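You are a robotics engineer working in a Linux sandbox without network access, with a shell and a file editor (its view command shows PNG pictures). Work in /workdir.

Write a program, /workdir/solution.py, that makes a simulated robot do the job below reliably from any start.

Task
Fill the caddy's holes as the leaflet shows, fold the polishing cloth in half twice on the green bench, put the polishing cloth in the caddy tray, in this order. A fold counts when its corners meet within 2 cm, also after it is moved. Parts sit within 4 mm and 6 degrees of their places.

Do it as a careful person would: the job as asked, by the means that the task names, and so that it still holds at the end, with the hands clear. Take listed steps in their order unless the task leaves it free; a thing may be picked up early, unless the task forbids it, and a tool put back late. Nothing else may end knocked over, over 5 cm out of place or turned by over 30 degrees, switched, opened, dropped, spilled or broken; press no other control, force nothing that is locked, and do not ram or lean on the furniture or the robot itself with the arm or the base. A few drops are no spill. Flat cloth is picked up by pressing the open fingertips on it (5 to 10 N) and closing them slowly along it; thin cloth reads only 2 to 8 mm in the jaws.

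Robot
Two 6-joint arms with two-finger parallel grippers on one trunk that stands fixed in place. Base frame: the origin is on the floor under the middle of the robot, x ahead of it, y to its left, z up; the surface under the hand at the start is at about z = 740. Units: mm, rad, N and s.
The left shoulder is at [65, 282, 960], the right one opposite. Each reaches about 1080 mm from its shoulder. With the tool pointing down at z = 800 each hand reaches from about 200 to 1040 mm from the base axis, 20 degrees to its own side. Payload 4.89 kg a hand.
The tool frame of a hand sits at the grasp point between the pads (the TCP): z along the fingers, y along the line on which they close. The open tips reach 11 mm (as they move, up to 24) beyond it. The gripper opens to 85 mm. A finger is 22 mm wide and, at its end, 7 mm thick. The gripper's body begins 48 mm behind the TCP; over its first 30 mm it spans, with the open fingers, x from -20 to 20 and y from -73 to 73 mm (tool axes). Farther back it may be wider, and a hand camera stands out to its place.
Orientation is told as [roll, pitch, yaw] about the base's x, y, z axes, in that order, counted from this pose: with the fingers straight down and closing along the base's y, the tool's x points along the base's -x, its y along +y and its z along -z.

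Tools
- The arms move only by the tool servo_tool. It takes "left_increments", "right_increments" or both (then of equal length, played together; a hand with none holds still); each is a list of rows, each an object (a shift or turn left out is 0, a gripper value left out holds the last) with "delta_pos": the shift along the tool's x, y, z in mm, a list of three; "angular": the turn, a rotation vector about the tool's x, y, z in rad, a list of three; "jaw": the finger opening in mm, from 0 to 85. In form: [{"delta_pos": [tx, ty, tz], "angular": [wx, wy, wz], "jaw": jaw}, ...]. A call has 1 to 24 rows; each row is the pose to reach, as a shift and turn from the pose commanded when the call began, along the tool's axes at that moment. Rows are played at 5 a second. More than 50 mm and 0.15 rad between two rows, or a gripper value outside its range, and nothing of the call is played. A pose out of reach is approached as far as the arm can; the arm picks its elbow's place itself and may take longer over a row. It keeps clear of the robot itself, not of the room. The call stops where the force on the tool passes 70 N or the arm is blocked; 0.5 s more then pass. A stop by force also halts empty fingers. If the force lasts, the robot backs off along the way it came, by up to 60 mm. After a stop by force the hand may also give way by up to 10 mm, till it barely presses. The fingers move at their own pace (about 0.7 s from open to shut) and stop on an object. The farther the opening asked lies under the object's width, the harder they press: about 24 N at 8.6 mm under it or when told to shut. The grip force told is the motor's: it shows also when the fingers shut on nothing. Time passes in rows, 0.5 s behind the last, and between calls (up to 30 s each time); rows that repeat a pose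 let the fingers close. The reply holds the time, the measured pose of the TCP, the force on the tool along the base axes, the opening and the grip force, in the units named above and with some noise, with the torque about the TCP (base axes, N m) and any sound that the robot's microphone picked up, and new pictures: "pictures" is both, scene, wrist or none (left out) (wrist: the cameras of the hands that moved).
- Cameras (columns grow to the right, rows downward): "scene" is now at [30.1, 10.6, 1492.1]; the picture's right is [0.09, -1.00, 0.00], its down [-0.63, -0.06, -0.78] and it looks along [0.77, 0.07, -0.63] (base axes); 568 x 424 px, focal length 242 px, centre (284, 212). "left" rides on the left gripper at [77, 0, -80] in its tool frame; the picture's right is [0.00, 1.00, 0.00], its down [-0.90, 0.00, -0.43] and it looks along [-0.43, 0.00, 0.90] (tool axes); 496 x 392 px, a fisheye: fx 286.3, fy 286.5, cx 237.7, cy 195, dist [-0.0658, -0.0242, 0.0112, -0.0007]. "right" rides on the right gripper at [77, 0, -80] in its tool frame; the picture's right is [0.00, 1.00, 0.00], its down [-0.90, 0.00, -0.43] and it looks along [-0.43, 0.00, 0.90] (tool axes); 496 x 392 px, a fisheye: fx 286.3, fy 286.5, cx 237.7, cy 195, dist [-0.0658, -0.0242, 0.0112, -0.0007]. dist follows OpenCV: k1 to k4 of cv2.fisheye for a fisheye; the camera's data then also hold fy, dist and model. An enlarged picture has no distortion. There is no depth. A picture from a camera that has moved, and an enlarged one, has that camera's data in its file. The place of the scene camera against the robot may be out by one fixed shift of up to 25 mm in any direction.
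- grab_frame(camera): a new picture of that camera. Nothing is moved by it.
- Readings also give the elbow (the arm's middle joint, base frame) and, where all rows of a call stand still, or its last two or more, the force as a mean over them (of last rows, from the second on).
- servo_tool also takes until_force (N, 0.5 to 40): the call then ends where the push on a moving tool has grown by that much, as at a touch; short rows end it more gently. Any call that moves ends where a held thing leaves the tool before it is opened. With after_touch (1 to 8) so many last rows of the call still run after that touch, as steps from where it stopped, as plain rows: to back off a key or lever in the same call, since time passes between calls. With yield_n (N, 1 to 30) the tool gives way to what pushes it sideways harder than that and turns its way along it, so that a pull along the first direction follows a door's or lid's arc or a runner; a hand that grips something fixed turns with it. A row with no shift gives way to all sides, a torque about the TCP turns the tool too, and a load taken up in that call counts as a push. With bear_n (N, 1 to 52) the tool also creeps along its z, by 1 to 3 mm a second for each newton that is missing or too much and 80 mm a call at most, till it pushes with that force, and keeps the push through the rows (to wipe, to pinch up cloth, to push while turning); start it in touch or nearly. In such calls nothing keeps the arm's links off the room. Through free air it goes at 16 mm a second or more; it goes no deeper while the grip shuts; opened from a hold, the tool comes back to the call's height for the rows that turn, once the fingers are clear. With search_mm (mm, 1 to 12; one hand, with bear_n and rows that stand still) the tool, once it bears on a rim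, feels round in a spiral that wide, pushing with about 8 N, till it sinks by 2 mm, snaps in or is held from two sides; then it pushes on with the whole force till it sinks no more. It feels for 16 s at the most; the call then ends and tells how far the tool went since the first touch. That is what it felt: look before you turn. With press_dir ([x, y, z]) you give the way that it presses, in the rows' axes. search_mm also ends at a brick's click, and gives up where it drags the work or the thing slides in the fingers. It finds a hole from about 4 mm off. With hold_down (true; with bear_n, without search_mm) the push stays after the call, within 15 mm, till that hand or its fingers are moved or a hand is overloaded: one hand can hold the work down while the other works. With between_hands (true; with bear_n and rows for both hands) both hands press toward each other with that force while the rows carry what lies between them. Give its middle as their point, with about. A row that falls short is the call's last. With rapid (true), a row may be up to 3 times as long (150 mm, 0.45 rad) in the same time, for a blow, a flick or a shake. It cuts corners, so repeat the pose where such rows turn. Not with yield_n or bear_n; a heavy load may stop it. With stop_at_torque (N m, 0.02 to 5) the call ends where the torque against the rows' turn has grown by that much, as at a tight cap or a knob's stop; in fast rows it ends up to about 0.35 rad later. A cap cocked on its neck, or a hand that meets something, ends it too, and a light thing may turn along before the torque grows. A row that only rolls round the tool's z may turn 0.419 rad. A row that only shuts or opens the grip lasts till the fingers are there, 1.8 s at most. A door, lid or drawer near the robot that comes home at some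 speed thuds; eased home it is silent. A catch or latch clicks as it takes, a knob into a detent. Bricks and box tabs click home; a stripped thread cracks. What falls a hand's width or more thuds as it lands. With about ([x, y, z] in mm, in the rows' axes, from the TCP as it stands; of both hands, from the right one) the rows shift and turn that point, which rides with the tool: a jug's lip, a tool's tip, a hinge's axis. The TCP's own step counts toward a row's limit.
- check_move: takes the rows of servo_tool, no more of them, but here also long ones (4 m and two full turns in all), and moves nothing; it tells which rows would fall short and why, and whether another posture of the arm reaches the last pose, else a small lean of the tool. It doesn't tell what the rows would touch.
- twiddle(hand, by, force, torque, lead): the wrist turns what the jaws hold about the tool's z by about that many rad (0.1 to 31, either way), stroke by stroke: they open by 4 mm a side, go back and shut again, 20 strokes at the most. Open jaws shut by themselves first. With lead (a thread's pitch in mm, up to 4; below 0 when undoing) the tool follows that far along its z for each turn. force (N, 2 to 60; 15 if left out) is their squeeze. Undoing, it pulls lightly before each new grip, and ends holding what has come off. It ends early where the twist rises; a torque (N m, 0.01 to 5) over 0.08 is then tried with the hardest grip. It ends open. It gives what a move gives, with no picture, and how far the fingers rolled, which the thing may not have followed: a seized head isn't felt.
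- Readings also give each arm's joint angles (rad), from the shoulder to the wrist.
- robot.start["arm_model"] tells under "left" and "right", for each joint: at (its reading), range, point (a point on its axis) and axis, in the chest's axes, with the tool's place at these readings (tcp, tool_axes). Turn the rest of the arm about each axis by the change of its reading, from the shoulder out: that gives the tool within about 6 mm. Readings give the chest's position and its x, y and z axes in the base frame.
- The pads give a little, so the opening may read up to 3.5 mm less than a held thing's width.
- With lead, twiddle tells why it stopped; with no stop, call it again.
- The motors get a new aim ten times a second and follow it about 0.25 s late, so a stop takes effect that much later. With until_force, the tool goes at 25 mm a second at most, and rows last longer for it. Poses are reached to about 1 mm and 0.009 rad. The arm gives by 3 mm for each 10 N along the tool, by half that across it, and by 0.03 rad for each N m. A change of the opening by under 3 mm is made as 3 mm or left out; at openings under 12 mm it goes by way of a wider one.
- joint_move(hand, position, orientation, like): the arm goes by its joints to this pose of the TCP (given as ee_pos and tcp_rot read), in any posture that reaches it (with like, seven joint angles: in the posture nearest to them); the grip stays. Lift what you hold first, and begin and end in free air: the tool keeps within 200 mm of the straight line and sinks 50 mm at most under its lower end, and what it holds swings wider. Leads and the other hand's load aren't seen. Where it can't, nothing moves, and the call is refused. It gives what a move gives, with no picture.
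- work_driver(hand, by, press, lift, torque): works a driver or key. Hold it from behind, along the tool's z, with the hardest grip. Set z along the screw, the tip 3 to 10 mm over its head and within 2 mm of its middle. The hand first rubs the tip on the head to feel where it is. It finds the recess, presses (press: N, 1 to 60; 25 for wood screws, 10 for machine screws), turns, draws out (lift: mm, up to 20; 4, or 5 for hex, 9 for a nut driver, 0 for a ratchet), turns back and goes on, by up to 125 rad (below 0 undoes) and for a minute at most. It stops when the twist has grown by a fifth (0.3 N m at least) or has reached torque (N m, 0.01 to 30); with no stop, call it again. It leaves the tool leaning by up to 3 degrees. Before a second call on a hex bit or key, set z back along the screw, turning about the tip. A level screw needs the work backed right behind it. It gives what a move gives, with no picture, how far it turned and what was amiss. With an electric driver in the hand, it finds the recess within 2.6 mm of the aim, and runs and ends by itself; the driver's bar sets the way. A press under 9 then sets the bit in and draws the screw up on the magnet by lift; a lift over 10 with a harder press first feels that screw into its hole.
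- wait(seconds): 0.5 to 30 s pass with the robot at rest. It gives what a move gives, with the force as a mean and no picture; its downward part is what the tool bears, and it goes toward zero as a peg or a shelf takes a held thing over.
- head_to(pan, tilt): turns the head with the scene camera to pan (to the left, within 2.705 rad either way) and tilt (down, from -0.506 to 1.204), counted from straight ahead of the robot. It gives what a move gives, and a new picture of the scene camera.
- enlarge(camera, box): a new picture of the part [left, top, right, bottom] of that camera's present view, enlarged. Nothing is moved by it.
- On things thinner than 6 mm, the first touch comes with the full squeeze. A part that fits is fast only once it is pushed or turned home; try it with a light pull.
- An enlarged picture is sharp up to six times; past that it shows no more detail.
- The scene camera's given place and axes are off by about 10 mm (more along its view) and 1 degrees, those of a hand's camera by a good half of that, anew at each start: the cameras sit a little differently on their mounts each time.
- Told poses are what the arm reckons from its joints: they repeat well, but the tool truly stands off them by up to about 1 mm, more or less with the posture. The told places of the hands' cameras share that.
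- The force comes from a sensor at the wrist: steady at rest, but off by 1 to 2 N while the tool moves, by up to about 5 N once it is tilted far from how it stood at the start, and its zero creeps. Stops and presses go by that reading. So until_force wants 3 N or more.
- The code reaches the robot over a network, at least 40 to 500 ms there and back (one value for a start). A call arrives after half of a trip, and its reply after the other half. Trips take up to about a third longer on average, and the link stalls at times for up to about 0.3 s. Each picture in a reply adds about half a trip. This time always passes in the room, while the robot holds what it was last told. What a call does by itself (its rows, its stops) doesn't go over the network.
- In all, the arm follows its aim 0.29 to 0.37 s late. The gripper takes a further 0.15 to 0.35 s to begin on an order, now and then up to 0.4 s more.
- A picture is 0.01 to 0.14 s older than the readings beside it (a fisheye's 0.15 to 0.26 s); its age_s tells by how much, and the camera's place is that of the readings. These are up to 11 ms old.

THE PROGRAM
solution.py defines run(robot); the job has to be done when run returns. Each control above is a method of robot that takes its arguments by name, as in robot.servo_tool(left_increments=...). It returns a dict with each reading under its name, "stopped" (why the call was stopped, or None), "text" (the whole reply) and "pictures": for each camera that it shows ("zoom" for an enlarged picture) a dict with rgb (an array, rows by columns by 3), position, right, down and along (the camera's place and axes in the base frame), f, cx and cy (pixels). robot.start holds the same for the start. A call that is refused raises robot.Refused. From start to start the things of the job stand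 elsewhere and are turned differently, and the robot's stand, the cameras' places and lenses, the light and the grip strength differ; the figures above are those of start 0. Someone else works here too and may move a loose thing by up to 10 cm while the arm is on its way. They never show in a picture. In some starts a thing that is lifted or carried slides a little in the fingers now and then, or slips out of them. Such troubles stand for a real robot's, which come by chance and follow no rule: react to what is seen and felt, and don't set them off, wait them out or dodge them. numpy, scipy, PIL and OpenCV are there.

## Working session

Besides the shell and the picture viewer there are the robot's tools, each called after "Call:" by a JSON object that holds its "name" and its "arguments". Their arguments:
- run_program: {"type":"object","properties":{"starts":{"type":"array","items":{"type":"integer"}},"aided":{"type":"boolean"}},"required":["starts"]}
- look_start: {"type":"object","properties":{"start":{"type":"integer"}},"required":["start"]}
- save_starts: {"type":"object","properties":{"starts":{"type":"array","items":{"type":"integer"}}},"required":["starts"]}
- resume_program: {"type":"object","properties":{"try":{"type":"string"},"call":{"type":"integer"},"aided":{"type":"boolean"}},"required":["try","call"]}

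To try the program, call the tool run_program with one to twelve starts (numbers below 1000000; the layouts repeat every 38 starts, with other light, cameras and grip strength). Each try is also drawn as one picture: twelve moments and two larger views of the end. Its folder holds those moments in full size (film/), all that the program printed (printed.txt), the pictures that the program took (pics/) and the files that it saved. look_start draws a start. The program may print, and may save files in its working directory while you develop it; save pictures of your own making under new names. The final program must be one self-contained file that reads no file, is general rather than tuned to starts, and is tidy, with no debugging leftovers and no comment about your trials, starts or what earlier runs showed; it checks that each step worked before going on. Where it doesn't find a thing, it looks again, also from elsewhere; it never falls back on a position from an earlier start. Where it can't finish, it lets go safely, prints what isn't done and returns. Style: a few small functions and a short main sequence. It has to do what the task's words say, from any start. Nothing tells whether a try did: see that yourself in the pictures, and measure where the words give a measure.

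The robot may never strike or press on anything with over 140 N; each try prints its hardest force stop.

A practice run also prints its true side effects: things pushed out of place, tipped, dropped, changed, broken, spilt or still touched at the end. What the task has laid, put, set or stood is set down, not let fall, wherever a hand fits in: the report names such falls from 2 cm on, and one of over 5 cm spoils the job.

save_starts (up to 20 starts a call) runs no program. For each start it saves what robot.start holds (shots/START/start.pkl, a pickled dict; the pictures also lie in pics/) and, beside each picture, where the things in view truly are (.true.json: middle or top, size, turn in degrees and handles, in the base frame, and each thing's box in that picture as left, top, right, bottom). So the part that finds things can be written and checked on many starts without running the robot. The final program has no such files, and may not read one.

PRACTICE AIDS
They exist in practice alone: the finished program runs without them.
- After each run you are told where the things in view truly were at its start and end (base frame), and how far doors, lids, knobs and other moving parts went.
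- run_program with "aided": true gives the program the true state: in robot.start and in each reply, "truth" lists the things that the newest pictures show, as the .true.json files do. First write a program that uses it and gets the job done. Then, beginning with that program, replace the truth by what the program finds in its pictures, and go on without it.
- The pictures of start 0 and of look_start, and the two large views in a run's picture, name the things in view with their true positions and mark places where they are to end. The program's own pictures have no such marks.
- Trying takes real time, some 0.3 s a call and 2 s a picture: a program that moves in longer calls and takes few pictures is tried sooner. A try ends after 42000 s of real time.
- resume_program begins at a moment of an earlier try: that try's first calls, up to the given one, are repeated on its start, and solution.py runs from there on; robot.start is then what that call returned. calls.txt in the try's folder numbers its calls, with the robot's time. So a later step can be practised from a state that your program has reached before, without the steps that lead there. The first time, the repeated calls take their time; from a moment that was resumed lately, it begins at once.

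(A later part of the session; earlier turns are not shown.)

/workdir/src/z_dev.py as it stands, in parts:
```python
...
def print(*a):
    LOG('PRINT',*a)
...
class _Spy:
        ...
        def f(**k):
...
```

```bash
cd /workdir; sed -n 341,700p src/g_cloth.py; cat src/z_dev.py
```

```text
def release(rig, hands, way=(0, 0, -50)):
    """Opens the jaws while a lower finger stays where it is, and draws them off this way of their own, then up."""
    if hands:
        rig.jaws(hands, [12] * 2)
        rig.rows({hand: [{"jaw": 12 + by, "delta_pos": [0, 0.6 * by * rig.pose(hand).R[2, 1], 0]}
                         for by in (6, 12, 18, 18)] for hand in hands})
        rig.move({hand: [leaned(hand, Pose(rig.pose(hand).at(way) + z * UP, rig.pose(hand).R))
                         for z in (0, 100)] for hand in hands}, 20)


# ---------------------------------------------------------------- spreading the cloth

def span_of(poses):
    return norm(poses["left"].at(TIP) - poses["right"].at(TIP))


def abreast(centre, span, angle, yaws=None, tilt=0):
    """Both hands' poses, with the fingertips span apart on a line square to the heading angle."""
    across = turn(angle)[:, 1] * span / 2
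    headings = [angle] * 2 if yaws is None else yaws + np.radians([90, -90])
    return {hand: leaned(hand, slanted(hand, centre + side * across, own, tilt))
            for (hand, side), own in zip(SIDE.items(), headings)}


def together(stops):
    return {hand: [stop[hand] for stop in stops] for hand in stops[0]}


def hoist_route(site, poses, span):
    """The way up to where the cloth hangs free, on which the hands keep their distance."""
    left, right = (poses[hand].at(TIP) for hand in HANDS)
    start = np.r_[(left + right) / 2 + 110 * UP, wrap(heading(left - right) - np.pi / 2),
                  [angles(hand, poses[hand])[2] for hand in HANDS]]
    end = np.r_[site.front + 25, site.right + 160, BENCH + CLOTH + 30, np.radians([0, -90, 90])]
    return [abreast(q[:3], span, q[3], q[4:]) for q in np.linspace(start, end, 5)]


def walk(rig, frame, span, way, step=30, tilt=0, **options):
    """Takes the fingertips abreast through the (x, z) of a frame."""
    stops = [abreast(frame.at((x, 0, z)), span, heading(frame.R[:, 0]), tilt=tilt) for x, z in way]
    return rig.move(together(stops), step, **options)


def hang(rig, site, wanted=0):
    """Hangs the cloth from both hands, which part to the wanted span if it allows. Gives the span."""
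    span = min(span_of(rig.poses()) - 6, 335)
    rig.move(together(hoist_route(site, rig.poses(), span)), 35)
    if span < wanted:
        middle = Pose(np.mean([pose.at(TIP) for pose in rig.poses().values()], 0), np.eye(3))
        taut = walk(rig, middle, wanted, [(0, 0)], 2, until_force=3)
        span = span_of(rig.poses()) - 12 * taut
        LOG('SPAN',span,taut)
    ZOOM(rig, (site.front + 20, site.right + 165, BENCH + 170), 190)
    return span


def lay_by_two(rig, site, span):
    """Lowers the cloth before the bench and draws it up over the edge, so that its lowest corners trail."""
    frame = Pose(np.array([site.front, site.right + max(span / 2, 150), BENCH]), np.eye(3))
    end = 325 if span < CLOTH else 265
    walk(rig, frame, span, ((-80, CLOTH + 20), (-80, 150), (end - 140, 150), (end, 10)))


def lay_by_one(rig, site, hand):
    """Hangs the cloth from one hand, so that it falls open, and trails it over the edge and across the bench."""
    middle = np.array([site.front, site.right + 220, BENCH]) + TIP
    way = [rig.pose(hand).shifted(150 * UP)]
    way += [tool(middle + (x, y * SIDE[hand], z), -SIDE[hand] * np.pi / 2)
            for x, y, z in ((-60, -150, 430), (-60, -150, 320), (150, -130, 310), (270, 150, 50), (290, 180, 10))]
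    rig.move(aside(rig))
    rig.move({hand: [leaned(hand, stop) for stop in way]}, 35)


def set_down(rig, site):
    """Lays the cloth on the bench if it is held up, and lifts the hands clear."""
    for _ in range(3):
        with contextlib.suppress(Trouble):  # it may slip from a hand on the way
            release(rig, [hand for hand in HANDS if not rig.holds(hand) or rig.pose(hand).p[2] < BENCH + 60],
                    (0, 0, -17))
            if len(holders(rig)) == 2:
                lay_by_two(rig, site, hang(rig, site))
            elif holders(rig):
                lay_by_one(rig, site, *holders(rig))
            return release(rig, holders(rig))
    raise Trouble("the cloth cannot be laid down")


def open_edge(sheet, site):
    """The two near corners, by hand, if the cloth lies more or less open."""
    edges = [(np.inf, {})]
    for a, b in itertools.permutations(sheet.corners, 2):
        edge, ahead = {"left": a, "right": b}, unit(np.cross(a.p - b.p, UP))
        short = abs(CLOTH - norm(a.p - b.p))
        if (sheet.cover > 0.58 and short < 100 and ahead[0] > 0.5 and ((sheet.outline - a.p) @ ahead).min() > -35
                and all(can_pinch(site, hand, hem_pinch(hand, edge[hand])) for hand in HANDS)):
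            edges.append((a.doubt + b.doubt + 2 * short, edge))
    return min(edges, key=lambda edge: edge[0])[1]


def swivel(rig, site, sheet, edge):
    """Turns the cloth till its right side can be taken as well as its near edge, and looks again."""
    frame = Pose(xyz(sheet.outline.mean(0), BENCH), frame_of(edge).R)
    goal = Pose(np.array([site.front + 250, site.right + 240, BENCH]), turn(-np.pi / 4))
    slide(rig, frame, goal, {"left": (0, 0, 0)})
    return see_cloth(rig, site, "left", goal.p)


def smooth(rig, corner):
    """One fingertip holds the cloth down while the other strokes a dog ear out."""
    hand = "left" if corner.inward[1] < 0 else "right"
    poses = [spun(behind(corner, 35, 0), angle) for angle in (-np.pi / 2, np.pi / 2)]
    pose = spun(min(poses, key=lambda pose: twist(hand, pose)), 0.06, np.cross(UP, corner.inward), TIP)
    LOG('SMOOTH',corner.p,corner.inward*100)
    hover(rig, {hand: [leaned(hand, pose.shifted(z * UP)) for z in (120, 30)]}, jaw=0)
    rig.move({hand: [leaned(hand, pose)]}, 4, until_force=4)
    outward = -corner.inward @ rig.pose(hand).R
    rig.rows({hand: [{}] * 4 + [{"jaw": jaw, "delta_pos": (jaw / 2 * outward).tolist()}
                                for jaw in (*range(12, 37, 4), 36, 36)]}, bear_n=4)
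    TIPS(rig, hand)
    rig.rise([hand], 90)


def is_curled(rig, site, edge):
    """Whether a corner of the edge stands up, by sights of it from over the cloth and from right above."""
    frame, levels = frame_of(edge), BENCH + np.arange(30)[:, None]
    yaw = heading(frame.R[:, 0])
    hover(rig, {"left": [leaned("left", tool(frame.at((120, 0, z)), yaw, 0.45)) for z in (170, 115)]})
    aslant = rig.view("left")
    for hand, corner in edge.items():
        views = aslant, close_look(rig, hand, corner)
        a, b = (view.cast(corner_in(view, site, corner.p, 35).p, levels) for view in views)
        LOG('CURL',hand,norm(a - b, axis=1).argmin())
        if norm(a - b, axis=1).argmin() > 6:
            return True
    return False


def candidates(rig, sheet):
    """Places for the free hand; first those likeliest to be true corners, the sharp ones that have trailed."""
    corners = sorted(sheet.corners, key=lambda corner: corner.doubt + 0.5 * corner.p[0])
    if not holders(rig):
        return corners + [corner_at(sheet.outline, i, np.inf) for i in range(0, len(sheet.outline), 20)]
    held = rig.pose(*holders(rig)).p
    if sheet.cover > 0.55:
        corners.sort(key=lambda corner: corner.doubt + 0.2 * corner.p[0] + 0.5 * abs(norm(corner.p - held) - 280))
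    elif corners and norm(corners[0].p - held) > 380:  # folded right along its diagonal, two corners would lie as one
        tip = norm(sheet.outline - corners[0].p, axis=1).argmin()
        return [corner_at(sheet.outline, (tip + k) % len(sheet.outline), np.inf) for k in (-60, 60)] + corners
    return corners


def next_corner(rig, site, sheet, hand):
    """The best place that the free hand can take without meeting the other one."""
    for corner in candidates(rig, sheet):
        pinch = tip_pinch(hand, corner)
        stops = [{**rig.poses(), hand: pose} for pose in (pinch.pose, behind(corner, 45, 85))]
        stops += hoist_route(site, stops[0], span_of(stops[0]) - 6)
        clear = not holders(rig) or all(apart(stop, pinch.opening) > 12 for stop in stops)
        if clear and can_pinch(site, hand, pinch):
            return corner
    if not holders(rig):
        raise Trouble("the cloth is out of reach")


def hand_over(rig, site, sheet, hand, doubts):
    """The free hand takes the corner that has trailed, the cloth is laid out anew, and the surer corner is kept."""
    if corner := next_corner(rig, site, sheet, hand):
        doubts[hand] = min(pinch_up(rig, site, hand, corner, tip_pinch).doubt, 200)
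    if len(holders(rig)) == 2:
        lay_by_two(rig, site, hang(rig, site, CLOTH - 42))
        keeper, loser = sorted(HANDS, key=doubts.get)
        doubts[keeper] += 60  # a corner that is held for long gets twisted
        release(rig, [loser])
        return
    for keeper in holders(rig):
        if doubts[keeper] == np.inf:  # even trailed towards it, the cloth has stayed out of the free hand's reach
            release(rig, [keeper])
        else:
            lay_by_one(rig, site, keeper)
            doubts[keeper] += 0 if corner else np.inf


def spread(rig, site, centre, anew):
    """Works hand over hand till the cloth is open, then lays it out by an edge till it lies flat; if anew,
    then at least once. Gives the frame in the middle of its near edge."""
    doubts, lays = {}, 0
    for rounds in range(ROUNDS):
        free = [hand for hand in HANDS if hand not in holders(rig)]
        hand = free[0 if centre[1] > -60 else -1]
        sheet = see_cloth(rig, site, hand, centre)
        if edge := open_edge(sheet, site):
            release(rig, holders(rig))
            if (rounds or not anew) and sheet.cover > 0.75 and is_neat(flattened(edge), CLOTH, 14, 40):
                for ear in filter(None, (corner.flat for corner in sheet.corners)):
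                    smooth(rig, ear)
                if lays == 3 or not is_curled(rig, site, flattened(edge)):  # a curl would stand off from the stack
                    return frame_of(flattened(edge))
            if chord(edge) < CLOTH - 28:  # a side that is tucked under falls open only when the cloth hangs by a side
                sheet = swivel(rig, site, sheet, edge)
                edge = open_edge(sheet, site)
        elif rounds % 6 == 5 and sheet.cover < 0.45:  # the hands may just be swapping the same two corners
            release(rig, holders(rig))
        lays = lays + 1 if edge and lays < 3 else 0  # a tuck that outlasts three of these has to be hung out
        if lays:
            for hand, corner in edge.items():
                pinch_up(rig, site, hand, corner, hem_pinch)
            lay_by_two(rig, site, hang(rig, site))
            release(rig, HANDS)
        else:
            hand_over(rig, site, sheet, hand, doubts)
        centre = (site.front + 180, site.right + 190) if lays or holders(rig) else sheet.outline.mean(0)
    raise Trouble("the cloth does not come to lie flat")


# ---------------------------------------------------------------- folding the cloth

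def pat(rig, site, corners):
    """Presses down corners that have just been laid, as they tend to stand off from those under them."""
    def over(hand, corner, *heights):
        poses = [tool(corner.p + 20 * corner.inward + TIP, heading(corner.inward) + a) for a in (-np.pi / 2, np.pi / 2)]
        pose = min(poses, key=lambda pose: twist(hand, pose) + max(10 - clearance(hand, pose, 14, site.points), 0))
        LOG('PAT',hand,pose.p,twist(hand,pose),clearance(hand, leaned(hand,pose), 14, site.points))
        return [leaned(hand, pose.shifted(z * UP)) for z in heights]

    hover(rig, {hand: over(hand, corner, 120, 30) for hand, corner in corners.items()}, 30, jaw=14)
    rig.move({hand: over(hand, corner, 0) for hand, corner in corners.items()}, 4, until_force=4)
    rig.rows({hand: [{}] * 10 for hand in corners}, bear_n=8)
    rig.rise(corners, 110)


def fold(rig, site, frame, width, overhang):
    """Hangs the cloth by the corners of the edge along the frame's y, draws half of it onto the bench, aslant,
    and lays the held corners on the free ones. Gives the frame between them."""
    edge, front = slide_edge_out(rig, site, frame, width, overhang)
    clamp(rig, edge, {hand: np.array([front, corner.p[1] - 11 * SIDE[hand], BENCH]) for hand, corner in edge.items()},
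          60 if width == CLOTH else 0)
    span = hang(rig, site) + 3
    frame = Pose(np.array([site.front + 105, site.right + 60 + width / 2, BENCH]), turn(-np.pi / 6))
    walk(rig, frame, span, ((-235, CLOTH + 20), (-235, 215), (105, 215), (170, 165), (120, 155)), 25)
    frame = frame_of(edge_in(rig.views(HANDS), site, frame, width, 60))
    walk(rig, frame, span, [(82, 103), (50, 57)], 15, tilt=0.6)
    free = edge_in(rig.views(HANDS), site, frame, width, 32)
    frame, half = frame_of(free), (chord(edge) + chord(free)) / 4
    rig.move({hand: [leaned(hand, holding(Pose(frame.at((x, side * half, z)), frame.R), rig.grips[hand]))
                     for x, z in ((13, 33), (1, 16))] for hand, side in SIDE.items()}, 10)
    [TIPS(rig, hand) for hand in HANDS]
    release(rig, HANDS, (40, 0, -7))
    LOG('LAID',*([frame.local(np.array(TRUTH['polishing cloth']['own_corners'],float)).round().astype(int).tolist()] if TRUTH else []))
    pat(rig, site, {hand: Corner(frame.at((0, SIDE[hand] * half, 0)), unit(frame.R @ (1, -SIDE[hand], 0)))
                    for hand in (HANDS if width == CLOTH else ["left"])})
    return frame


def fold_twice(rig, site, frame):
    """Gives the frame at the stack of all four corners."""
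    frame = fold(rig, site, frame, CLOTH, 13)
    end_on = Pose(np.array([site.front + 30, site.right + 185 + CLOTH / 4, BENCH]), turn(-np.pi / 2))
    frame = slide_out(rig, site, Pose(frame.at((0, -CLOTH / 2, 0)), frame.R), 1, end_on, 20)
    frame = fold(rig, site, Pose(frame.at((CLOTH / 4, 0, 0)), frame.R @ turn(np.pi / 2)), CLOTH / 2, 21)
    return Pose(frame.at((0, CLOTH / 4, 0)), frame.R @ turn(-np.pi / 2))


# ---------------------------------------------------------------- stowing the cloth

def tray_route(site, caddy, grip):
    """The right hand's way of trailing the folded cloth along that diagonal of the tray which suits best,
    and the place where the corners come to lie."""
    options = []
    for angle, skew, steeper in itertools.product((45, 135, 225, 315), (0, -12, 12), (0, 0.2, 0.4, 0.55)):
        frame = joined(caddy, Pose(np.array(TRAY), turn(np.radians(angle + skew))))
        way = [spun(holding(Pose(frame.at((x, 0, z)), frame.R), grip), steeper, frame.R[:, 1], TIP)
               for x, z in ((75, 240), (85, 195), (0, 110), (-92, 10))]
        route = [leaned("right", pose) for pose in way]
        gap = min(clearance("right", pose, 18, site.points) for pose in route)
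        options.append((max(12 - gap, 0) + 5 * steeper + abs(skew) / 8 + twist("right", route[-1])
                        + 20 * sum(not reaches("right", pose) for pose in route + way[-1:]),
                        route, Corner(frame.at((-92, 0, 0)), frame.R[:, 0])))
    return min(options, key=lambda option: option[0])[1:]


def stow(rig, site, caddy, frame):
    """Takes the folded cloth by its four corners and lays it in the tray."""
    goal = Pose(np.array([site.front - 33, site.right + 100, BENCH]), turn(-0.94))
    stack = corner_of(slide_out(rig, site, frame, 0.5, goal, 5))
    front = front_in(close_look(rig, "right", stack), site, stack.p[1])
    clamp(rig, {"right": Pose(stack.p, turn(heading(stack.inward)))},
          {"right": xyz(stack.p + (front - stack.p[0]) / stack.inward[0] * stack.inward, BENCH)}, bend=0.65)
    route, end = tray_route(site, caddy, rig.grips["right"])
    here = rig.pose("right")
    lift = [here.shifted(x * stack.inward + z * UP) for x, z in ((0, 30), (100, 180), (100, 340))]
    rig.move({"right": [leaned("right", pose) for pose in lift + [route[0].shifted(100 * UP)]]}, 35)
    ZOOM(rig, route[0].p, 160)
    rig.move({"right": route}, 20)
    release(rig, ["right"])
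    LOG('INTRAY',*([Pose(end.p,turn(heading(end.inward))).local(np.array(TRUTH['polishing cloth']['own_corners'],float)).round().astype(int).tolist()] if TRUTH else []))
    pat(rig, site, {"right": end})
    LOG('PATTED',*([Pose(end.p,turn(heading(end.inward))).local(np.array(TRUTH['polishing cloth']['own_corners'],float)).round().astype(int).tolist()] if TRUTH else []))
    ZOOM(rig, caddy.at(TRAY), 110)


def check_stowed(rig, site, caddy):
    sheet = see_folded(rig, site, "right", Pose(caddy.at(TRAY - xyz((CLOTH, CLOTH)) / 4), caddy.R), 0.5, 0.89)[0]
    LOG('STOWED',np.abs(caddy.local(sheet.outline) - TRAY)[:, :2].max())
    if np.abs(caddy.local(sheet.outline) - TRAY)[:, :2].max() > 108:
        raise Trouble("the cloth does not lie within the tray")


def unstow(rig, site, caddy):
    """Takes the cloth from the tray back to the bench."""
    poses = [tool(caddy.at(TRAY) + TIP, yaw) for yaw in np.arange(-1.6, 1.6, 0.2)]
    pose = leaned("right", max(poses, key=lambda pose: clearance("right", pose, 44, site.points)))
    hover(rig, {"right": [leaned("right", pose.shifted(z * UP)) for z in (200, 80)]}, jaw=44)
    if not pinched(rig, "right", Pinch(pose, 44, 0)):
        raise Trouble("the fingers have missed the cloth")
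    rig.move({"right": [leaned("right", pose.shifted(400 * UP))]}, 30)
    set_down(rig, site)


def pack_cloth(rig, known):
    for attempt in range(ATTEMPTS):
        scene = survey(rig, known, ())
        site = find_site(scene)
        site = site._replace(front=front_in(rig.view("left"), site, site.right + 170))
        LOG('SITE',*site[:2]);_pickle.dump((tuple(site),tuple(scene.places[CADDY.name])),open('site.pkl','wb'))
        try:
            centre, caddy = MAP_POINTS[largest(scene.cloth)].mean(0), scene.places[CADDY.name]
            if norm(centre - caddy.at(TRAY)) < 100:
                unstow(rig, site, caddy)
                continue
            frame = fold_twice(rig, site, spread(rig, site, centre, anew=attempt > 0))
            stow(rig, site, survey(rig, known, ()).places[CADDY.name], frame)
            return check_stowed(rig, site, survey(rig, known, ()).places[CADDY.name])
        except Trouble as trouble:
            print(f"Trying again: {trouble}")
            set_down(rig, site)
    raise Trouble("the cloth does not lie folded in the tray")


import time as _time, pickle as _pickle, builtins as _b, traceback as _tb
np.set_printoptions(precision=1,suppress=True,linewidth=200)
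_log=open('log.txt','w')
def LOG(*a):
    _b.print(*[round(float(x),2) if isinstance(x,(float,np.floating)) else x for x in a],file=_log,flush=True)
def print(*a):
    LOG('PRINT',*a)
TRUTH={}
class _Spy:
    def __init__(s,robot):
        s._r=robot;s.start=robot.start;s.Refused=robot.Refused;s.n=0;s.t0=_time.time();s.last={}
        s.see(robot.start)
    def see(s,r):
        for t in r.get('truth') or []:
            TRUTH[t['name']]=t
            if 'centre' not in t: continue
            if 'own_corners' in t:
                d=(np.array(t['own_corners']).astype(int).tolist(),t['lies_open'],t['top_z'])
            else: d=(t['centre'],t.get('yaw'),t.get('tilt'))
            if s.last.get(t['name'])!=d: LOG('      TRUE',t['name'],*d)
            s.last[t['name']]=d
    def __getattr__(s,name):
        def f(**k):
            try: r=getattr(s._r,name)(**k)
            except s.Refused as e:
                LOG('REFUSED',name,e);raise
            s.n+=1
            hs=[h for h in HANDS if h+'_increments' in k and name!='check_move']
            o={a:b for a,b in k.items() if 'increments' not in a and a!='press_dir'}
            extra=[l for l in r['text'].split('\n') if not l.startswith(('left_','right_','chest','head','time_s','left joints','right joints','truth')) and 'has an f' not in l]
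            LOG(f"  #{s.n} {name[:5]} t={r.get('time_s')}/{_time.time()-s.t0:.0f}",*[f"{h[0].upper()}{len(k[h+'_increments'])} {r[h+'_ee_pos']} {np.degrees(r[h+'_tcp_rot']).round().astype(int)} F{r[h+'_wrist_force']} w{r[h+'_grip_width']} g{r[h+'_gripper_force']:.0f}".replace(', ',' ') for h in hs],o or '',*[e.replace('the force on the tool changed by as much as was asked','touch').replace("; the commanded pose now lies on the row's line, as far along as the tool got",'')[:230] for e in extra])
            s.see(r)
            return r
        return f
_run=run
def run(robot):
    spy=_SC['spy']=_Spy(robot)
    try: _run(spy)
    except Exception: LOG('CRASH',_tb.format_exc());_b.print('CRASH',_tb.format_exc()[-70:])
    _b.print('real',round(_time.time()-spy.t0))
_fit_mounts=fit_mounts
def fit_mounts(shots):
    r=_fit_mounts(shots);LOG('mounts',r);_pickle.dump(r[0],open('mounts.pkl','wb'));return r
_SC={}
def ZOOM(rig,P,half=250):
    if 'c' not in _SC: _SC['c']=View(rig.call('grab_frame',camera='scene')['pictures']['scene'])
    c=_SC['c'];P=np.array(P,float);u,v=c.pixels(P);r=half*c.picture['f']/((P-c.eye)@c.axes[2])
    im=rig.call('enlarge',camera='scene',box=[int(max(0,u-r*1.33)),int(max(0,v-r)),int(min(568,u+r*1.33)),int(min(424,v+r))])['pictures']['zoom']['rgb']
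    cv2.imwrite(f'my_{rig.robot.n:04d}z.jpg',im[...,::-1])
_sheet_in=sheet_in
def sheet_in(view,centre,*a):
    _SC['v']=view,centre;return _sheet_in(view,centre,*a)
def _mark(view,c,N,cell,corners):
    im=view.plan(c,N,cell)[::-1,::-1,::-1].copy()
    px=lambda p:(int(N-(p[1]-c[1])/cell),int(N-(p[0]-c[0])/cell))
    for k in corners:
        cv2.line(im,px(k.p),px(k.p-20*cell*k.inward),(255,255,255),2);cv2.putText(im,f'{k.doubt:.0f}',px(k.p+cell*(-24*k.inward+(-6,10,0))),0,0.7,(255,255,255),2)
    t=TRUTH.get('polishing cloth')
    if t:
        for i,p in enumerate(t['own_corners']): cv2.circle(im,px(p),3,(0,0,255),-1);cv2.putText(im,str(i),px(np.array(p)+0.15*(c-p)),0,0.7,(0,0,200),2)
    return im
def SHEET(rig,sheet):
    view,centre=_SC['v'];c=xyz((sheet.outline.min(0)+sheet.outline.max(0))/2,centre[2]);N=260
    im=_mark(view,c,N,1.0,[k for k in sheet.corners if k.doubt<95])
    cv2.putText(im,f'{sheet.cover:.2f}',(5,N*2-72),0,0.8,(255,255,255),2)
    cv2.imwrite(f'my_{rig.robot.n:04d}s.jpg',im[65:-65])
    LOG('SHEET',sheet.cover,*[f'({k.p[0]:.0f},{k.p[1]:.0f}) d{k.doubt:.0f}' for k in sheet.corners if k.doubt<95])
def CLOSE(point,near):
    view=_SC['v'][0]
    _SC['k']=_SC.get('k',0)+1
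    cv2.imwrite(f'my_{_SC["spy"].n:04d}_{_SC["k"]:02d}c.jpg',_mark(view,xyz(point,742),160,0.4,near)[40:-40])
    t=TRUTH.get('polishing cloth')
    LOG('CLOSE',point[:2],*[f'({k.p[0]:.0f},{k.p[1]:.0f}) d{k.doubt:.0f} off{np.sort(norm((np.array(t["own_corners"])-k.p)[:,:2],axis=1))[:2].round() if t else 0}' for k in near])
def TIPS(rig,h):
    im=rig.call('enlarge',camera=h,box=[128,150,348,315])['pictures']['zoom']['rgb']
    cv2.imwrite(f'my_{rig.robot.n:04d}t.jpg',im[...,::-1])
def PEER(rig,site,frame,length):
    sheet,frame=see_folded(rig,site,'left',frame,length)
    cs={'left':frame} if length<1 else {'right':frame,'left':Pose(frame.at((0,frame.local(sheet.outline)[:,1].max(),0)),frame.R@turn(-np.pi/2))}
    hover(rig,{h:[leaned(h,behind(corner_of(c),-55,z)) for z in (120,35)] for h,c in cs.items()},jaw=85)
    for (h,c),v in zip(cs.items(),rig.views(list(cs))):
        u,w=v.pixels(c.at((20,20,0)))
        pic=rig.call('enlarge',camera=h,box=[int(max(0,u-100)),int(max(0,w-75)),int(min(496,u+100)),int(min(392,w+75))])['pictures']['zoom']
        cv2.imwrite(f'my_{rig.robot.n:04d}p.jpg',pic['rgb'][...,::-1])
        _pickle.dump((pic,v.picture,rig.mounts[h],tuple(c),length,h,TRUTH.get('polishing cloth')),open(f'peer_{rig.robot.n:04d}.pkl','wb'))
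def _traced(name):
    f=globals()[name]
    def g(*a,**k):
        LOG('ENTER',name,*[getattr(x,'__name__',x) for x in a if isinstance(x,str) or callable(x)])
        r=f(*a,**k);LOG('EXIT',name);return r
    globals()[name]=g
for _n in 'pinch_up lay_by_two lay_by_one fold stow slide_out clamp smooth slide_edge_out swivel'.split(): _traced(_n)

_fold=fold
def fold(rig,site,frame,width,*a):
    fr=_fold(rig,site,frame,width,*a);t=TRUTH.get('polishing cloth')
    if t: LOG('FOLDED',width,fr.local(np.array(t['own_corners'],float)).round().astype(int).tolist())
    return fr
_tray_route=tray_route
def tray_route(site,caddy,grip):
    r=_tray_route(site,caddy,grip);LOG('TRAY',0,round(float(np.degrees(heading(r[1].inward@caddy.R)))),0);return r
```

```bash
cd /workdir; ls runs/116_start157 runs/116_start157/pics | head -80; awk '/^  #/{n=substr($1,2)+0} n>=30&&n<=75' runs/116_start157/log.txt | cut -c1-200
```

```text
runs/116_start157:
calls.txt
film
film.png
log.txt
mounts.pkl
pics
printed.txt
solution.py

runs/116_start157/pics:
000_left.json
000_left.png
000_right.json
000_right.png
000_scene.json
000_scene.png
002_left.json
002_left.png
002_right.json
002_right.png
005_left.json
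005_left.png
005_right.json
005_right.png
008_left.json
008_left.png
008_right.json
008_right.png
011_left.json
011_left.png
011_right.json
011_right.png
014_left.json
014_left.png
014_right.json
014_right.png
017_left.json
017_left.png
017_right.json
017_right.png
020_right.json
020_right.png
022_right.json
022_right.png
025_right.json
025_right.png
031_right.json
031_right.png
043_left.json
043_left.png
043_right.json
043_right.png
046_right.json
046_right.png
048_right.json
048_right.png
051_right.json
051_right.png
064_left.json
064_left.png
064_right.json
064_right.png
067_left.json
067_left.png
067_right.json
067_right.png
070_left.json
070_left.png
070_right.json
070_right.png
073_left.json
073_left.png
073_right.json
073_right.png
076_right.json
076_right.png
078_right.json
078_right.png
080_right.json
  #30 servo t=101.5/183 L8 [720.2 221.7 1201.1] [0 0 0] F[-1.2 -0.4 0.0] w85.2 g0 R8 [720.9 -220.6 1200.5] [0 0 0] F[-0.4 0.1 -0.1] w85.2 g0 
  #31 servo t=103.6/185 L1 [720.1 220.5 1200.0] [0 0 0] F[-1.1 -0.5 0.5] w85.2 g0 R1 [720.9 -220.6 1200.5] [0 0 0] F[0.1 0.3 -0.3] w85.2 g0 {'pictures': 'wrist'}
plan oil dropper True 0.87 right 0.0 [ 737.5 -243.   740. ] [ 861.8 -403.5  746. ]
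  #32 servo t=108.0/189 L10 [542.0 520.9 1119.0] [0 0 0] F[-0.4 -0.1 0.4] w85.2 g0 R10 [737.2 -243.9 896.9] [0 0 0] F[-0.2 0.2 0.3] w85.2 g0 
  #33 servo t=109.2/190 R1 [737.0 -243.9 897.1] [0 0 0] F[-0.5 0.1 0.3] w85.2 g0 {'pictures': 'wrist'}
  #34 servo t=111.3/191 R1 [737.2 -241.9 867.1] [-1  0  0] F[-0.6 0.1 -0.1] w52.0 g0 
  #35 servo t=112.5/192 R1 [737.2 -242.0 867.2] [-1  0  0] F[-0.7 -0.1 0.0] w52.0 g0 {'pictures': 'wrist'}
  #36 servo t=116.4/194 R8 [736.8 -242.6 801.8] [0 0 0] F[-0.3 0.5 -0.3] w52.0 g0 {'until_force': 6}
  #37 servo t=117.7/196 R1 [736.9 -242.6 801.9] [0 0 0] F[-0.3 0.6 0.0] w52.0 g0 {'pictures': 'wrist'}
closer 0.91 [-0.2  0.2  0. ]
  #38 servo t=119.1/197 R1 [737.2 -242.6 802.0] [0 0 0] F[-0.5 0.8 -0.1] w52.0 g0 
  #39 servo t=126.8/203 R4 [737.1 -242.6 802.0] [0 0 0] F[-0.1 0.6 0.0] w27.5 g18 
      TRUE oil dropper [737.0, -243.0, 791.0] -24.0 0
  #40 servo t=129.5/205 R8 [736.4 -242.4 942.1] [0 0 0] F[-0.4 0.4 -0.8] w25.7 g20 
      TRUE oil dropper [737.0, -243.0, 908.0] -26.0 0
  #41 servo t=132.2/208 R9 [862.3 -403.7 844.0] [  0   1 -46] F[-0.6 0.7 0.0] w14.8 g0  stopped in row 9 (right hand): the held thing left the tool; the commanded pose is now the measured one
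      TRUE shellac bottle [839.0, -362.0, 804.0] -16.0 1
      TRUE oil dropper [740.0, -407.0, 761.0] -70.0 91
PRINT Trying again: stopped in row 9 (right hand): the held thing left the tool; the commanded pose is now the measured one
  #42 servo t=133.6/209 L2 [542.1 520.7 1119.0] [0 0 0] F[-0.7 -0.1 0.1] w85.2 g0 
      TRUE shellac bottle [839.0, -362.0, 804.0] -16.0 0
      TRUE oil dropper [741.0, -406.0, 760.0] 118.0 90
  #43 servo t=134.8/210 L1 [542.1 520.7 1119.0] [0 0 0] F[-0.8 -0.1 0.1] w85.2 g0 
  #44 servo t=136.8/211 R2 [862.2 -403.6 844.1] [  0   1 -46] F[-0.4 0.7 0.2] w29.9 g0 
  #45 servo t=138.4/212 R3 [861.9 -403.7 908.5] [  0   0 -46] F[-0.6 0.6 -0.2] w29.9 g0 
  #46 servo t=142.2/214 L9 [720.4 221.0 1200.6] [0 0 0] F[-1.2 0.1 0.7] w85.2 g0 R9 [721.3 -219.8 1200.9] [0 0 0] F[-0.3 0.5 -0.5] w85.2 g0 
  #47 servo t=144.3/216 L1 [720.2 219.6 1200.6] [0 0 0] F[-1.0 -0.3 0.5] w85.2 g0 R1 [721.4 -219.9 1200.9] [0 0 0] F[-0.2 0.2 -0.9] w85.2 g0 {'pictures': 'wrist'}
  #48 servo t=159.0/237 L4 [799.6 150.9 1060.6] [0 0 0] F[-1.8 -0.2 0.3] w85.2 g0 R4 [799.6 -150.5 1059.9] [0 0 0] F[-0.2 0.5 0.0] w85.2 g0 
  #49 servo t=161.2/240 L1 [799.7 150.8 1059.6] [0 0 0] F[-1.4 0.1 -0.2] w85.2 g0 R1 [799.7 -150.4 1059.9] [0 0 0] F[-0.4 0.3 -0.2] w85.2 g0 {'pictures': 'wrist'}
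  #50 servo t=175.2/259 L7 [761.1 430.4 1101.7] [0 0 0] F[-1.0 -0.8 0.4] w85.2 g0 R7 [759.8 -429.8 1100.2] [0 0 0] F[-0.4 0.5 -0.3] w85.2 g0 
  #51 servo t=176.4/261 L1 [761.3 430.0 1101.6] [0 0 0] F[-0.5 -1.2 0.7] w85.2 g0 R1 [759.9 -429.8 1100.0] [0 0 0] F[-0.5 0.6 -0.4] w85.2 g0 {'pictures': 'wrist'}
  #52 servo t=189.8/279 L8 [599.3 159.5 1079.7] [0 0 0] F[-0.3 -0.5 -0.4] w85.2 g0 R8 [600.2 -159.2 1079.9] [0 0 0] F[0.0 0.5 -0.4] w85.2 g0 
  #53 servo t=191.1/281 L1 [599.6 160.0 1079.8] [0 0 0] F[-0.8 -0.8 0.0] w85.2 g0 R1 [600.5 -159.5 1079.8] [0 0 0] F[0.0 0.1 -0.4] w85.2 g0 {'pictures': 'wrist'}
plan oil dropper False 36.37 right 23.5 [ 785.7 -387.   760. ] [ 610. -185.  740.]
  #54 servo t=224.7/350 L11 [538.9 520.1 1119.6] [0 0 0] F[-1.0 -0.4 0.4] w85.2 g0 R11 [734.3 -409.5 899.8] [  0 -30  24] F[-0.8 0.7 1.1] w85.2 g0 
  #55 servo t=225.9/351 R1 [734.3 -409.6 899.7] [  0 -30  24] F[-0.6 0.5 1.1] w85.2 g0 {'pictures': 'wrist'}
  #56 servo t=227.6/352 R2 [736.1 -406.8 839.9] [  0 -30  25] F[-0.2 0.6 1.5] w52.4 g0 
  #57 servo t=228.8/354 R1 [736.2 -407.0 839.8] [  0 -30  25] F[-0.3 0.5 1.4] w52.4 g0 {'pictures': 'wrist'}
  #58 servo t=232.8/356 R8 [735.5 -407.7 774.4] [  0 -30  25] F[-0.6 0.2 1.5] w52.4 g0 {'until_force': 6}
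  #59 servo t=234.0/358 R1 [735.6 -407.7 774.6] [  0 -30  25] F[-0.6 0.5 1.4] w52.4 g0 {'pictures': 'wrist'}
closer 0.56 [0.3 0.4 0. ]
  #60 servo t=236.1/360 R1 [735.5 -407.8 774.5] [  0 -30  26] F[-0.6 0.7 1.3] w52.4 g0 
  #61 servo t=252.8/379 R4 [736.5 -406.9 776.1] [  0 -30  27] F[-0.2 3.1 2.9] w36.4 g19 
      TRUE polishing caddy [785.0, -487.0, 754.0] -61.0 0
      TRUE shellac bottle [842.0, -365.0, 804.0] -15.0 0
      TRUE oil dropper [743.0, -409.0, 760.0] 121.0 90
PRINT Trying again: the oil dropper is not in the jaws
  #62 servo t=254.2/381 L2 [538.9 519.9 1119.6] [0 0 0] F[-0.7 -0.3 0.5] w85.2 g0 
  #63 servo t=255.5/382 L1 [538.9 519.9 1119.6] [0 0 0] F[-0.6 -0.7 0.3] w85.2 g0 
      TRUE shellac bottle [842.0, -366.0, 804.0] -15.0 0
  #64 servo t=256.9/384 R5 [736.4 -407.0 776.1] [  0 -31  27] F[-0.7 3.5 1.3] w36.4 g19 {'until_force': 4} stopped in row 3 (right hand): touch
      TRUE oil dropper [743.0, -409.0, 760.0] 120.0 90
  #65 servo t=259.1/386 R2 [736.5 -408.0 775.9] [  0 -30  26] F[-0.4 0.2 1.0] w51.7 g0 
      TRUE oil dropper [743.0, -409.0, 760.0] 121.0 90
  #66 servo t=261.3/388 R6 [735.8 -408.1 906.0] [  0 -30  26] F[-0.3 0.3 1.0] w51.7 g0 
  #67 servo t=264.8/390 L8 [719.5 220.2 1200.2] [0 0 0] F[-0.3 0.0 -1.1] w85.2 g0 R8 [720.3 -219.1 1199.5] [0 0 0] F[-0.2 0.8 -0.2] w85.2 g0 
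  #68 servo t=266.1/392 L1 [719.4 220.2 1200.1] [0 0 0] F[-0.4 -0.2 -0.8] w85.2 g0 R1 [720.3 -219.1 1199.5] [0 0 0] F[-0.2 0.9 -0.3] w85.2 g0 {'pictures': 'wrist'}
  #69 servo t=280.6/411 L4 [800.9 150.0 1060.7] [0 0 0] F[-0.4 0.2 0.1] w85.2 g0 R4 [799.7 -150.3 1059.8] [0 0 0] F[0.3 1.0 -0.4] w85.2 g0 
  #70 servo t=282.7/413 L1 [800.9 150.0 1060.8] [0 0 0] F[-0.7 0.7 0.5] w85.2 g0 R1 [799.8 -150.3 1060.1] [0 0 0] F[-0.2 0.5 -0.3] w85.2 g0 {'pictures': 'wrist'}
  #71 servo t=297.5/436 L7 [760.8 430.1 1098.5] [0 0 0] F[-0.6 -0.8 0.1] w85.2 g0 R7 [760.4 -430.5 1099.2] [0 0 0] F[-0.7 0.6 0.4] w85.2 g0 
  #72 servo t=298.7/438 L1 [760.8 430.0 1098.5] [0 0 0] F[-0.6 -0.7 0.1] w85.2 g0 R1 [760.8 -430.3 1099.2] [0 0 0] F[-0.2 0.7 0.0] w85.2 g0 {'pictures': 'wrist'}
plan oil dropper False 35.05 right 23.5 [ 783.2 -378.1  754. ] [ 610. -185.  740.]
  #73 servo t=316.9/468 L10 [540.0 520.0 1120.0] [0 0 0] F[-0.5 -0.3 0.2] w85.2 g0 R10 [736.7 -407.6 899.2] [  0 -30  34] F[0.0 0.1 1.2] w85.2 g0 
  #74 servo t=318.2/470 R1 [736.8 -407.7 899.3] [  0 -30  34] F[-0.4 0.0 1.2] w85.2 g0 {'pictures': 'wrist'}
  #75 servo t=320.0/471 R2 [737.8 -405.6 833.2] [  0 -30  37] F[-0.5 0.2 1.1] w52.4 g0 
```

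```bash
cd /workdir; ls runs/116_start162/pics | sed -n 30,80p | tr '\n' ' '; awk '/^  #/{n=substr($1,2)+0} n>=68&&n<=100' runs/116_start162/log.txt | cut -c1-200
```

```text
017_right.png 020_left.json 020_left.png 022_left.json 022_left.png 025_left.json 025_left.png 032_left.json 032_left.png 043_left.json 043_left.png 043_right.json 043_right.png 046_left.json 046_left.png 048_left.json 048_left.png 051_left.json 051_left.png 057_left.json 057_left.png 068_left.json 068_left.png 068_right.json 068_right.png 071_left.json 071_left.png 073_left.json 073_left.png 076_left.json 076_left.png 082_left.json 082_left.png 092_left.json 092_left.png 092_right.json 092_right.png 094_left.json 094_left.png 096_left.json 096_left.png 099_left.json 099_left.png 111_left.json 111_left.png 111_right.json 111_right.png 114_left.json 114_left.png 116_left.json 116_left.png   #68 servo t=193.9/279 L11 [721.1 219.0 1200.7] [0 0 0] F[0.8 -0.1 0.2] w85.3 g0 R11 [720.0 -221.0 1199.8] [0 0 0] F[0.2 0.0 -0.1] w85.3 g0 
  #69 servo t=196.0/282 L1 [721.1 219.0 1200.7] [0 0 0] F[0.7 -0.2 0.5] w85.3 g0 R1 [719.9 -219.9 1200.0] [0 0 0] F[0.1 -0.1 -0.1] w85.3 g0 {'pictures': 'wrist'}
plan cork block True 10.22 left 1.0 [953.2 270.8 740. ] [ 606.8 -117.9  746. ]
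  #70 servo t=200.8/286 L13 [953.5 269.3 877.7] [  0  -4 -70] F[0.8 -0.3 0.0] w85.3 g0 R13 [538.7 -519.5 1119.7] [0 0 0] F[0.3 0.2 -0.2] w85.3 g0 
  #71 servo t=201.9/287 L1 [953.6 269.7 877.9] [  0  -4 -70] F[0.9 0.0 0.1] w85.3 g0 {'pictures': 'wrist'}
  #72 servo t=203.4/288 L1 [954.0 270.5 848.7] [  0  -4 -69] F[1.0 -0.1 0.4] w85.3 g0 
  #73 servo t=204.5/289 L1 [954.1 270.7 848.2] [  0  -4 -69] F[0.9 -0.2 0.4] w85.3 g0 {'pictures': 'wrist'}
  #74 servo t=208.3/291 L8 [954.2 270.6 783.1] [  0  -4 -69] F[0.7 0.0 0.0] w85.3 g0 {'until_force': 6}
  #75 servo t=209.5/293 L1 [954.2 270.5 783.0] [  0  -4 -69] F[0.6 -0.1 0.1] w85.3 g0 {'pictures': 'wrist'}
closer 0.77 [ 0.4 -0.5  0. ]
  #76 servo t=211.0/294 L1 [954.2 270.6 783.1] [  0  -4 -70] F[0.7 0.1 0.2] w85.3 g0 
  #77 servo t=213.4/296 L4 [954.2 270.9 783.3] [  0  -4 -70] F[0.8 0.4 0.3] w69.8 g38 
      TRUE cork block [954.0, 270.0, 763.0] -70.0 0
  #78 servo t=215.3/298 L5 [954.1 271.1 862.4] [  0  -4 -70] F[0.7 -0.1 -0.1] w69.8 g38 
      TRUE cork block [954.0, 270.0, 842.0] -70.0 0
  #79 servo t=218.1/300 L17 [733.1 24.6 861.1] [  0  -4 -53] F[0.6 0.3 0.2] w59.8 g0  stopped in row 10 (left hand): the held thing left the tool; the commanded pose is now the measured one
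      TRUE cork block [799.0, 93.0, 779.0] -53.0 32
PRINT Trying again: stopped in row 10 (left hand): the held thing left the tool; the commanded pose is now the measured one
  #80 servo t=220.0/301 L2 [733.0 24.4 861.2] [  0  -4 -53] F[0.8 0.4 0.3] w74.9 g0 
  #81 servo t=221.4/302 L2 [732.5 24.4 906.3] [  0  -4 -53] F[0.6 -0.4 0.3] w74.9 g0 
  #82 servo t=222.8/303 R2 [539.0 -519.2 1119.7] [0 0 0] F[0.0 0.1 -0.7] w85.3 g0 
  #83 servo t=223.9/303 R1 [539.0 -519.2 1119.7] [0 0 0] F[0.2 0.5 -0.2] w85.3 g0 
  #84 servo t=227.4/305 L8 [720.8 218.7 1200.0] [0 0 0] F[0.3 0.3 0.4] w85.3 g0 R8 [720.6 -220.2 1200.0] [0 0 0] F[0.1 -0.2 -0.7] w85.3 g0 
  #85 servo t=229.4/308 L1 [720.8 219.7 1199.8] [0 0 0] F[-0.2 0.6 0.4] w85.3 g0 R1 [720.6 -220.1 1200.0] [0 0 0] F[0.0 -0.3 -0.5] w85.3 g0 {'pictures': 'wrist'}
plan cork block True 6.51 left 0.0 [804.6  91.9 740. ] [ 606.8 -117.5  746. ]
  #86 servo t=239.4/322 L10 [805.0 93.0 898.8] [  0   0 -45] F[0.1 0.2 0.2] w85.3 g0 R10 [539.4 -519.8 1120.0] [0 0 0] F[0.2 0.3 -0.6] w85.3 g0 
  #87 servo t=240.6/324 L1 [804.8 93.3 897.7] [  0   0 -45] F[0.2 0.6 0.9] w85.3 g0 {'pictures': 'wrist'}
  #88 servo t=242.3/325 L2 [806.1 93.6 848.4] [  0   0 -44] F[0.4 0.8 0.2] w85.3 g0 
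  #89 servo t=243.5/327 L1 [805.9 93.5 848.2] [  0   0 -44] F[0.4 0.5 0.4] w85.3 g0 {'pictures': 'wrist'}
PRINT Trying again: the cork block is not where it was
  #90 servo t=245.1/328 L2 [805.9 93.5 848.2] [  0   0 -44] F[0.4 0.3 0.5] w85.3 g0 
  #91 servo t=246.7/329 L3 [805.7 92.3 908.5] [  0   0 -44] F[0.5 0.5 0.1] w85.3 g0 
  #92 servo t=248.0/330 R2 [539.7 -519.6 1119.9] [0 0 0] F[0.1 0.3 -0.3] w85.3 g0 
  #93 servo t=249.2/330 R1 [539.7 -519.6 1119.9] [0 0 0] F[0.3 0.2 -0.5] w85.3 g0 
  #94 servo t=251.9/332 L8 [718.9 220.7 1200.0] [0 0 0] F[0.3 0.5 -0.2] w85.3 g0 R8 [720.6 -219.5 1199.2] [0 0 0] F[0.4 0.0 -0.5] w85.3 g0 
  #95 servo t=253.1/334 L1 [719.0 220.8 1200.0] [0 0 0] F[0.3 0.7 -0.1] w85.3 g0 R1 [720.2 -220.7 1199.5] [0 0 0] F[0.1 0.0 -0.1] w85.3 g0 {'pictures': 'wrist'}
plan cork block True 6.48 left 0.0 [803.9  91.1 740. ] [ 606.7 -117.7  746. ]
  #96 servo t=258.6/339 L10 [804.9 91.5 897.5] [  0   0 -44] F[0.0 0.4 0.6] w85.3 g0 R10 [539.1 -519.4 1120.9] [0 0 0] F[0.2 0.2 0.0] w85.3 g0 
  #97 servo t=259.7/341 L1 [804.9 91.6 897.4] [  0   0 -44] F[-0.4 0.7 0.0] w85.3 g0 {'pictures': 'wrist'}
  #98 servo t=261.3/342 L2 [804.9 93.6 847.7] [  0   0 -45] F[-0.3 0.5 0.7] w85.3 g0 
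  #99 servo t=262.5/343 L1 [804.9 93.5 848.0] [  0   0 -45] F[0.2 0.7 0.0] w85.3 g0 {'pictures': 'wrist'}
PRINT Trying again: the cork block is not where it was
  #100 servo t=264.1/344 L2 [804.9 93.5 848.0] [  0   0 -45] F[-0.1 1.0 0.3] w85.3 g0 
```

```bash
cd /workdir; python3 - <<'E'
import cv2,numpy as np,glob
def sheet(fs,out,cols=3):
    ims=[cv2.putText(cv2.imread(f),f.split('/')[-1],(5,20),0,0.6,(255,255,255),2) for f in fs]
    ims=[cv2.resize(i,(496,392)) for i in ims]
    while len(ims)%cols: ims.append(0*ims[0])
    cv2.imwrite(out,np.vstack([np.hstack(ims[i:i+cols]) for i in range(0,len(ims),cols)]))
import os
a=sorted(glob.glob('runs/116_start157/pics/*right.png'))
print([os.path.basename(x) for x in a][:30])
b=sorted(glob.glob('runs/116_start162/pics/*left.png'))
print([os.path.basename(x) for x in b][:40])
sheet([f'runs/116_start157/pics/{n}_right.png' for n in ('064','070','076','078','080')]+[a[22]],'view/a.png')
sheet([f'runs/116_start162/pics/{n}_left.png' for n in ('111','114','116')],'view/b.png')
E
```

```text
['000_right.png', '002_right.png', '005_right.png', '008_right.png', '011_right.png', '014_right.png', '017_right.png', '020_right.png', '022_right.png', '025_right.png', '031_right.png', '043_right.png', '046_right.png', '048_right.png', '051_right.png', '064_right.png', '067_right.png', '070_right.png', '073_right.png', '076_right.png', '078_right.png', '080_right.png', '090_right.png', '093_right.png', '096_right.png', '099_right.png', '101_right.png', '103_right.png', '113_right.png', '116_right.png']
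['000_left.png', '002_left.png', '005_left.png', '008_left.png', '011_left.png', '014_left.png', '017_left.png', '020_left.png', '022_left.png', '025_left.png', '032_left.png', '043_left.png', '046_left.png', '048_left.png', '051_left.png', '057_left.png', '068_left.png', '071_left.png', '073_left.png', '076_left.png', '082_left.png', '092_left.png', '094_left.png', '096_left.png', '099_left.png', '111_left.png', '114_left.png', '116_left.png', '122_left.png', '125_left.png', '127_left.png', '134_left.png', '136_left.png', '139_left.png', '145_left.png', '148_left.png', '150_left.png', '156_left.png', '159_left.png', '161_left.png']
```

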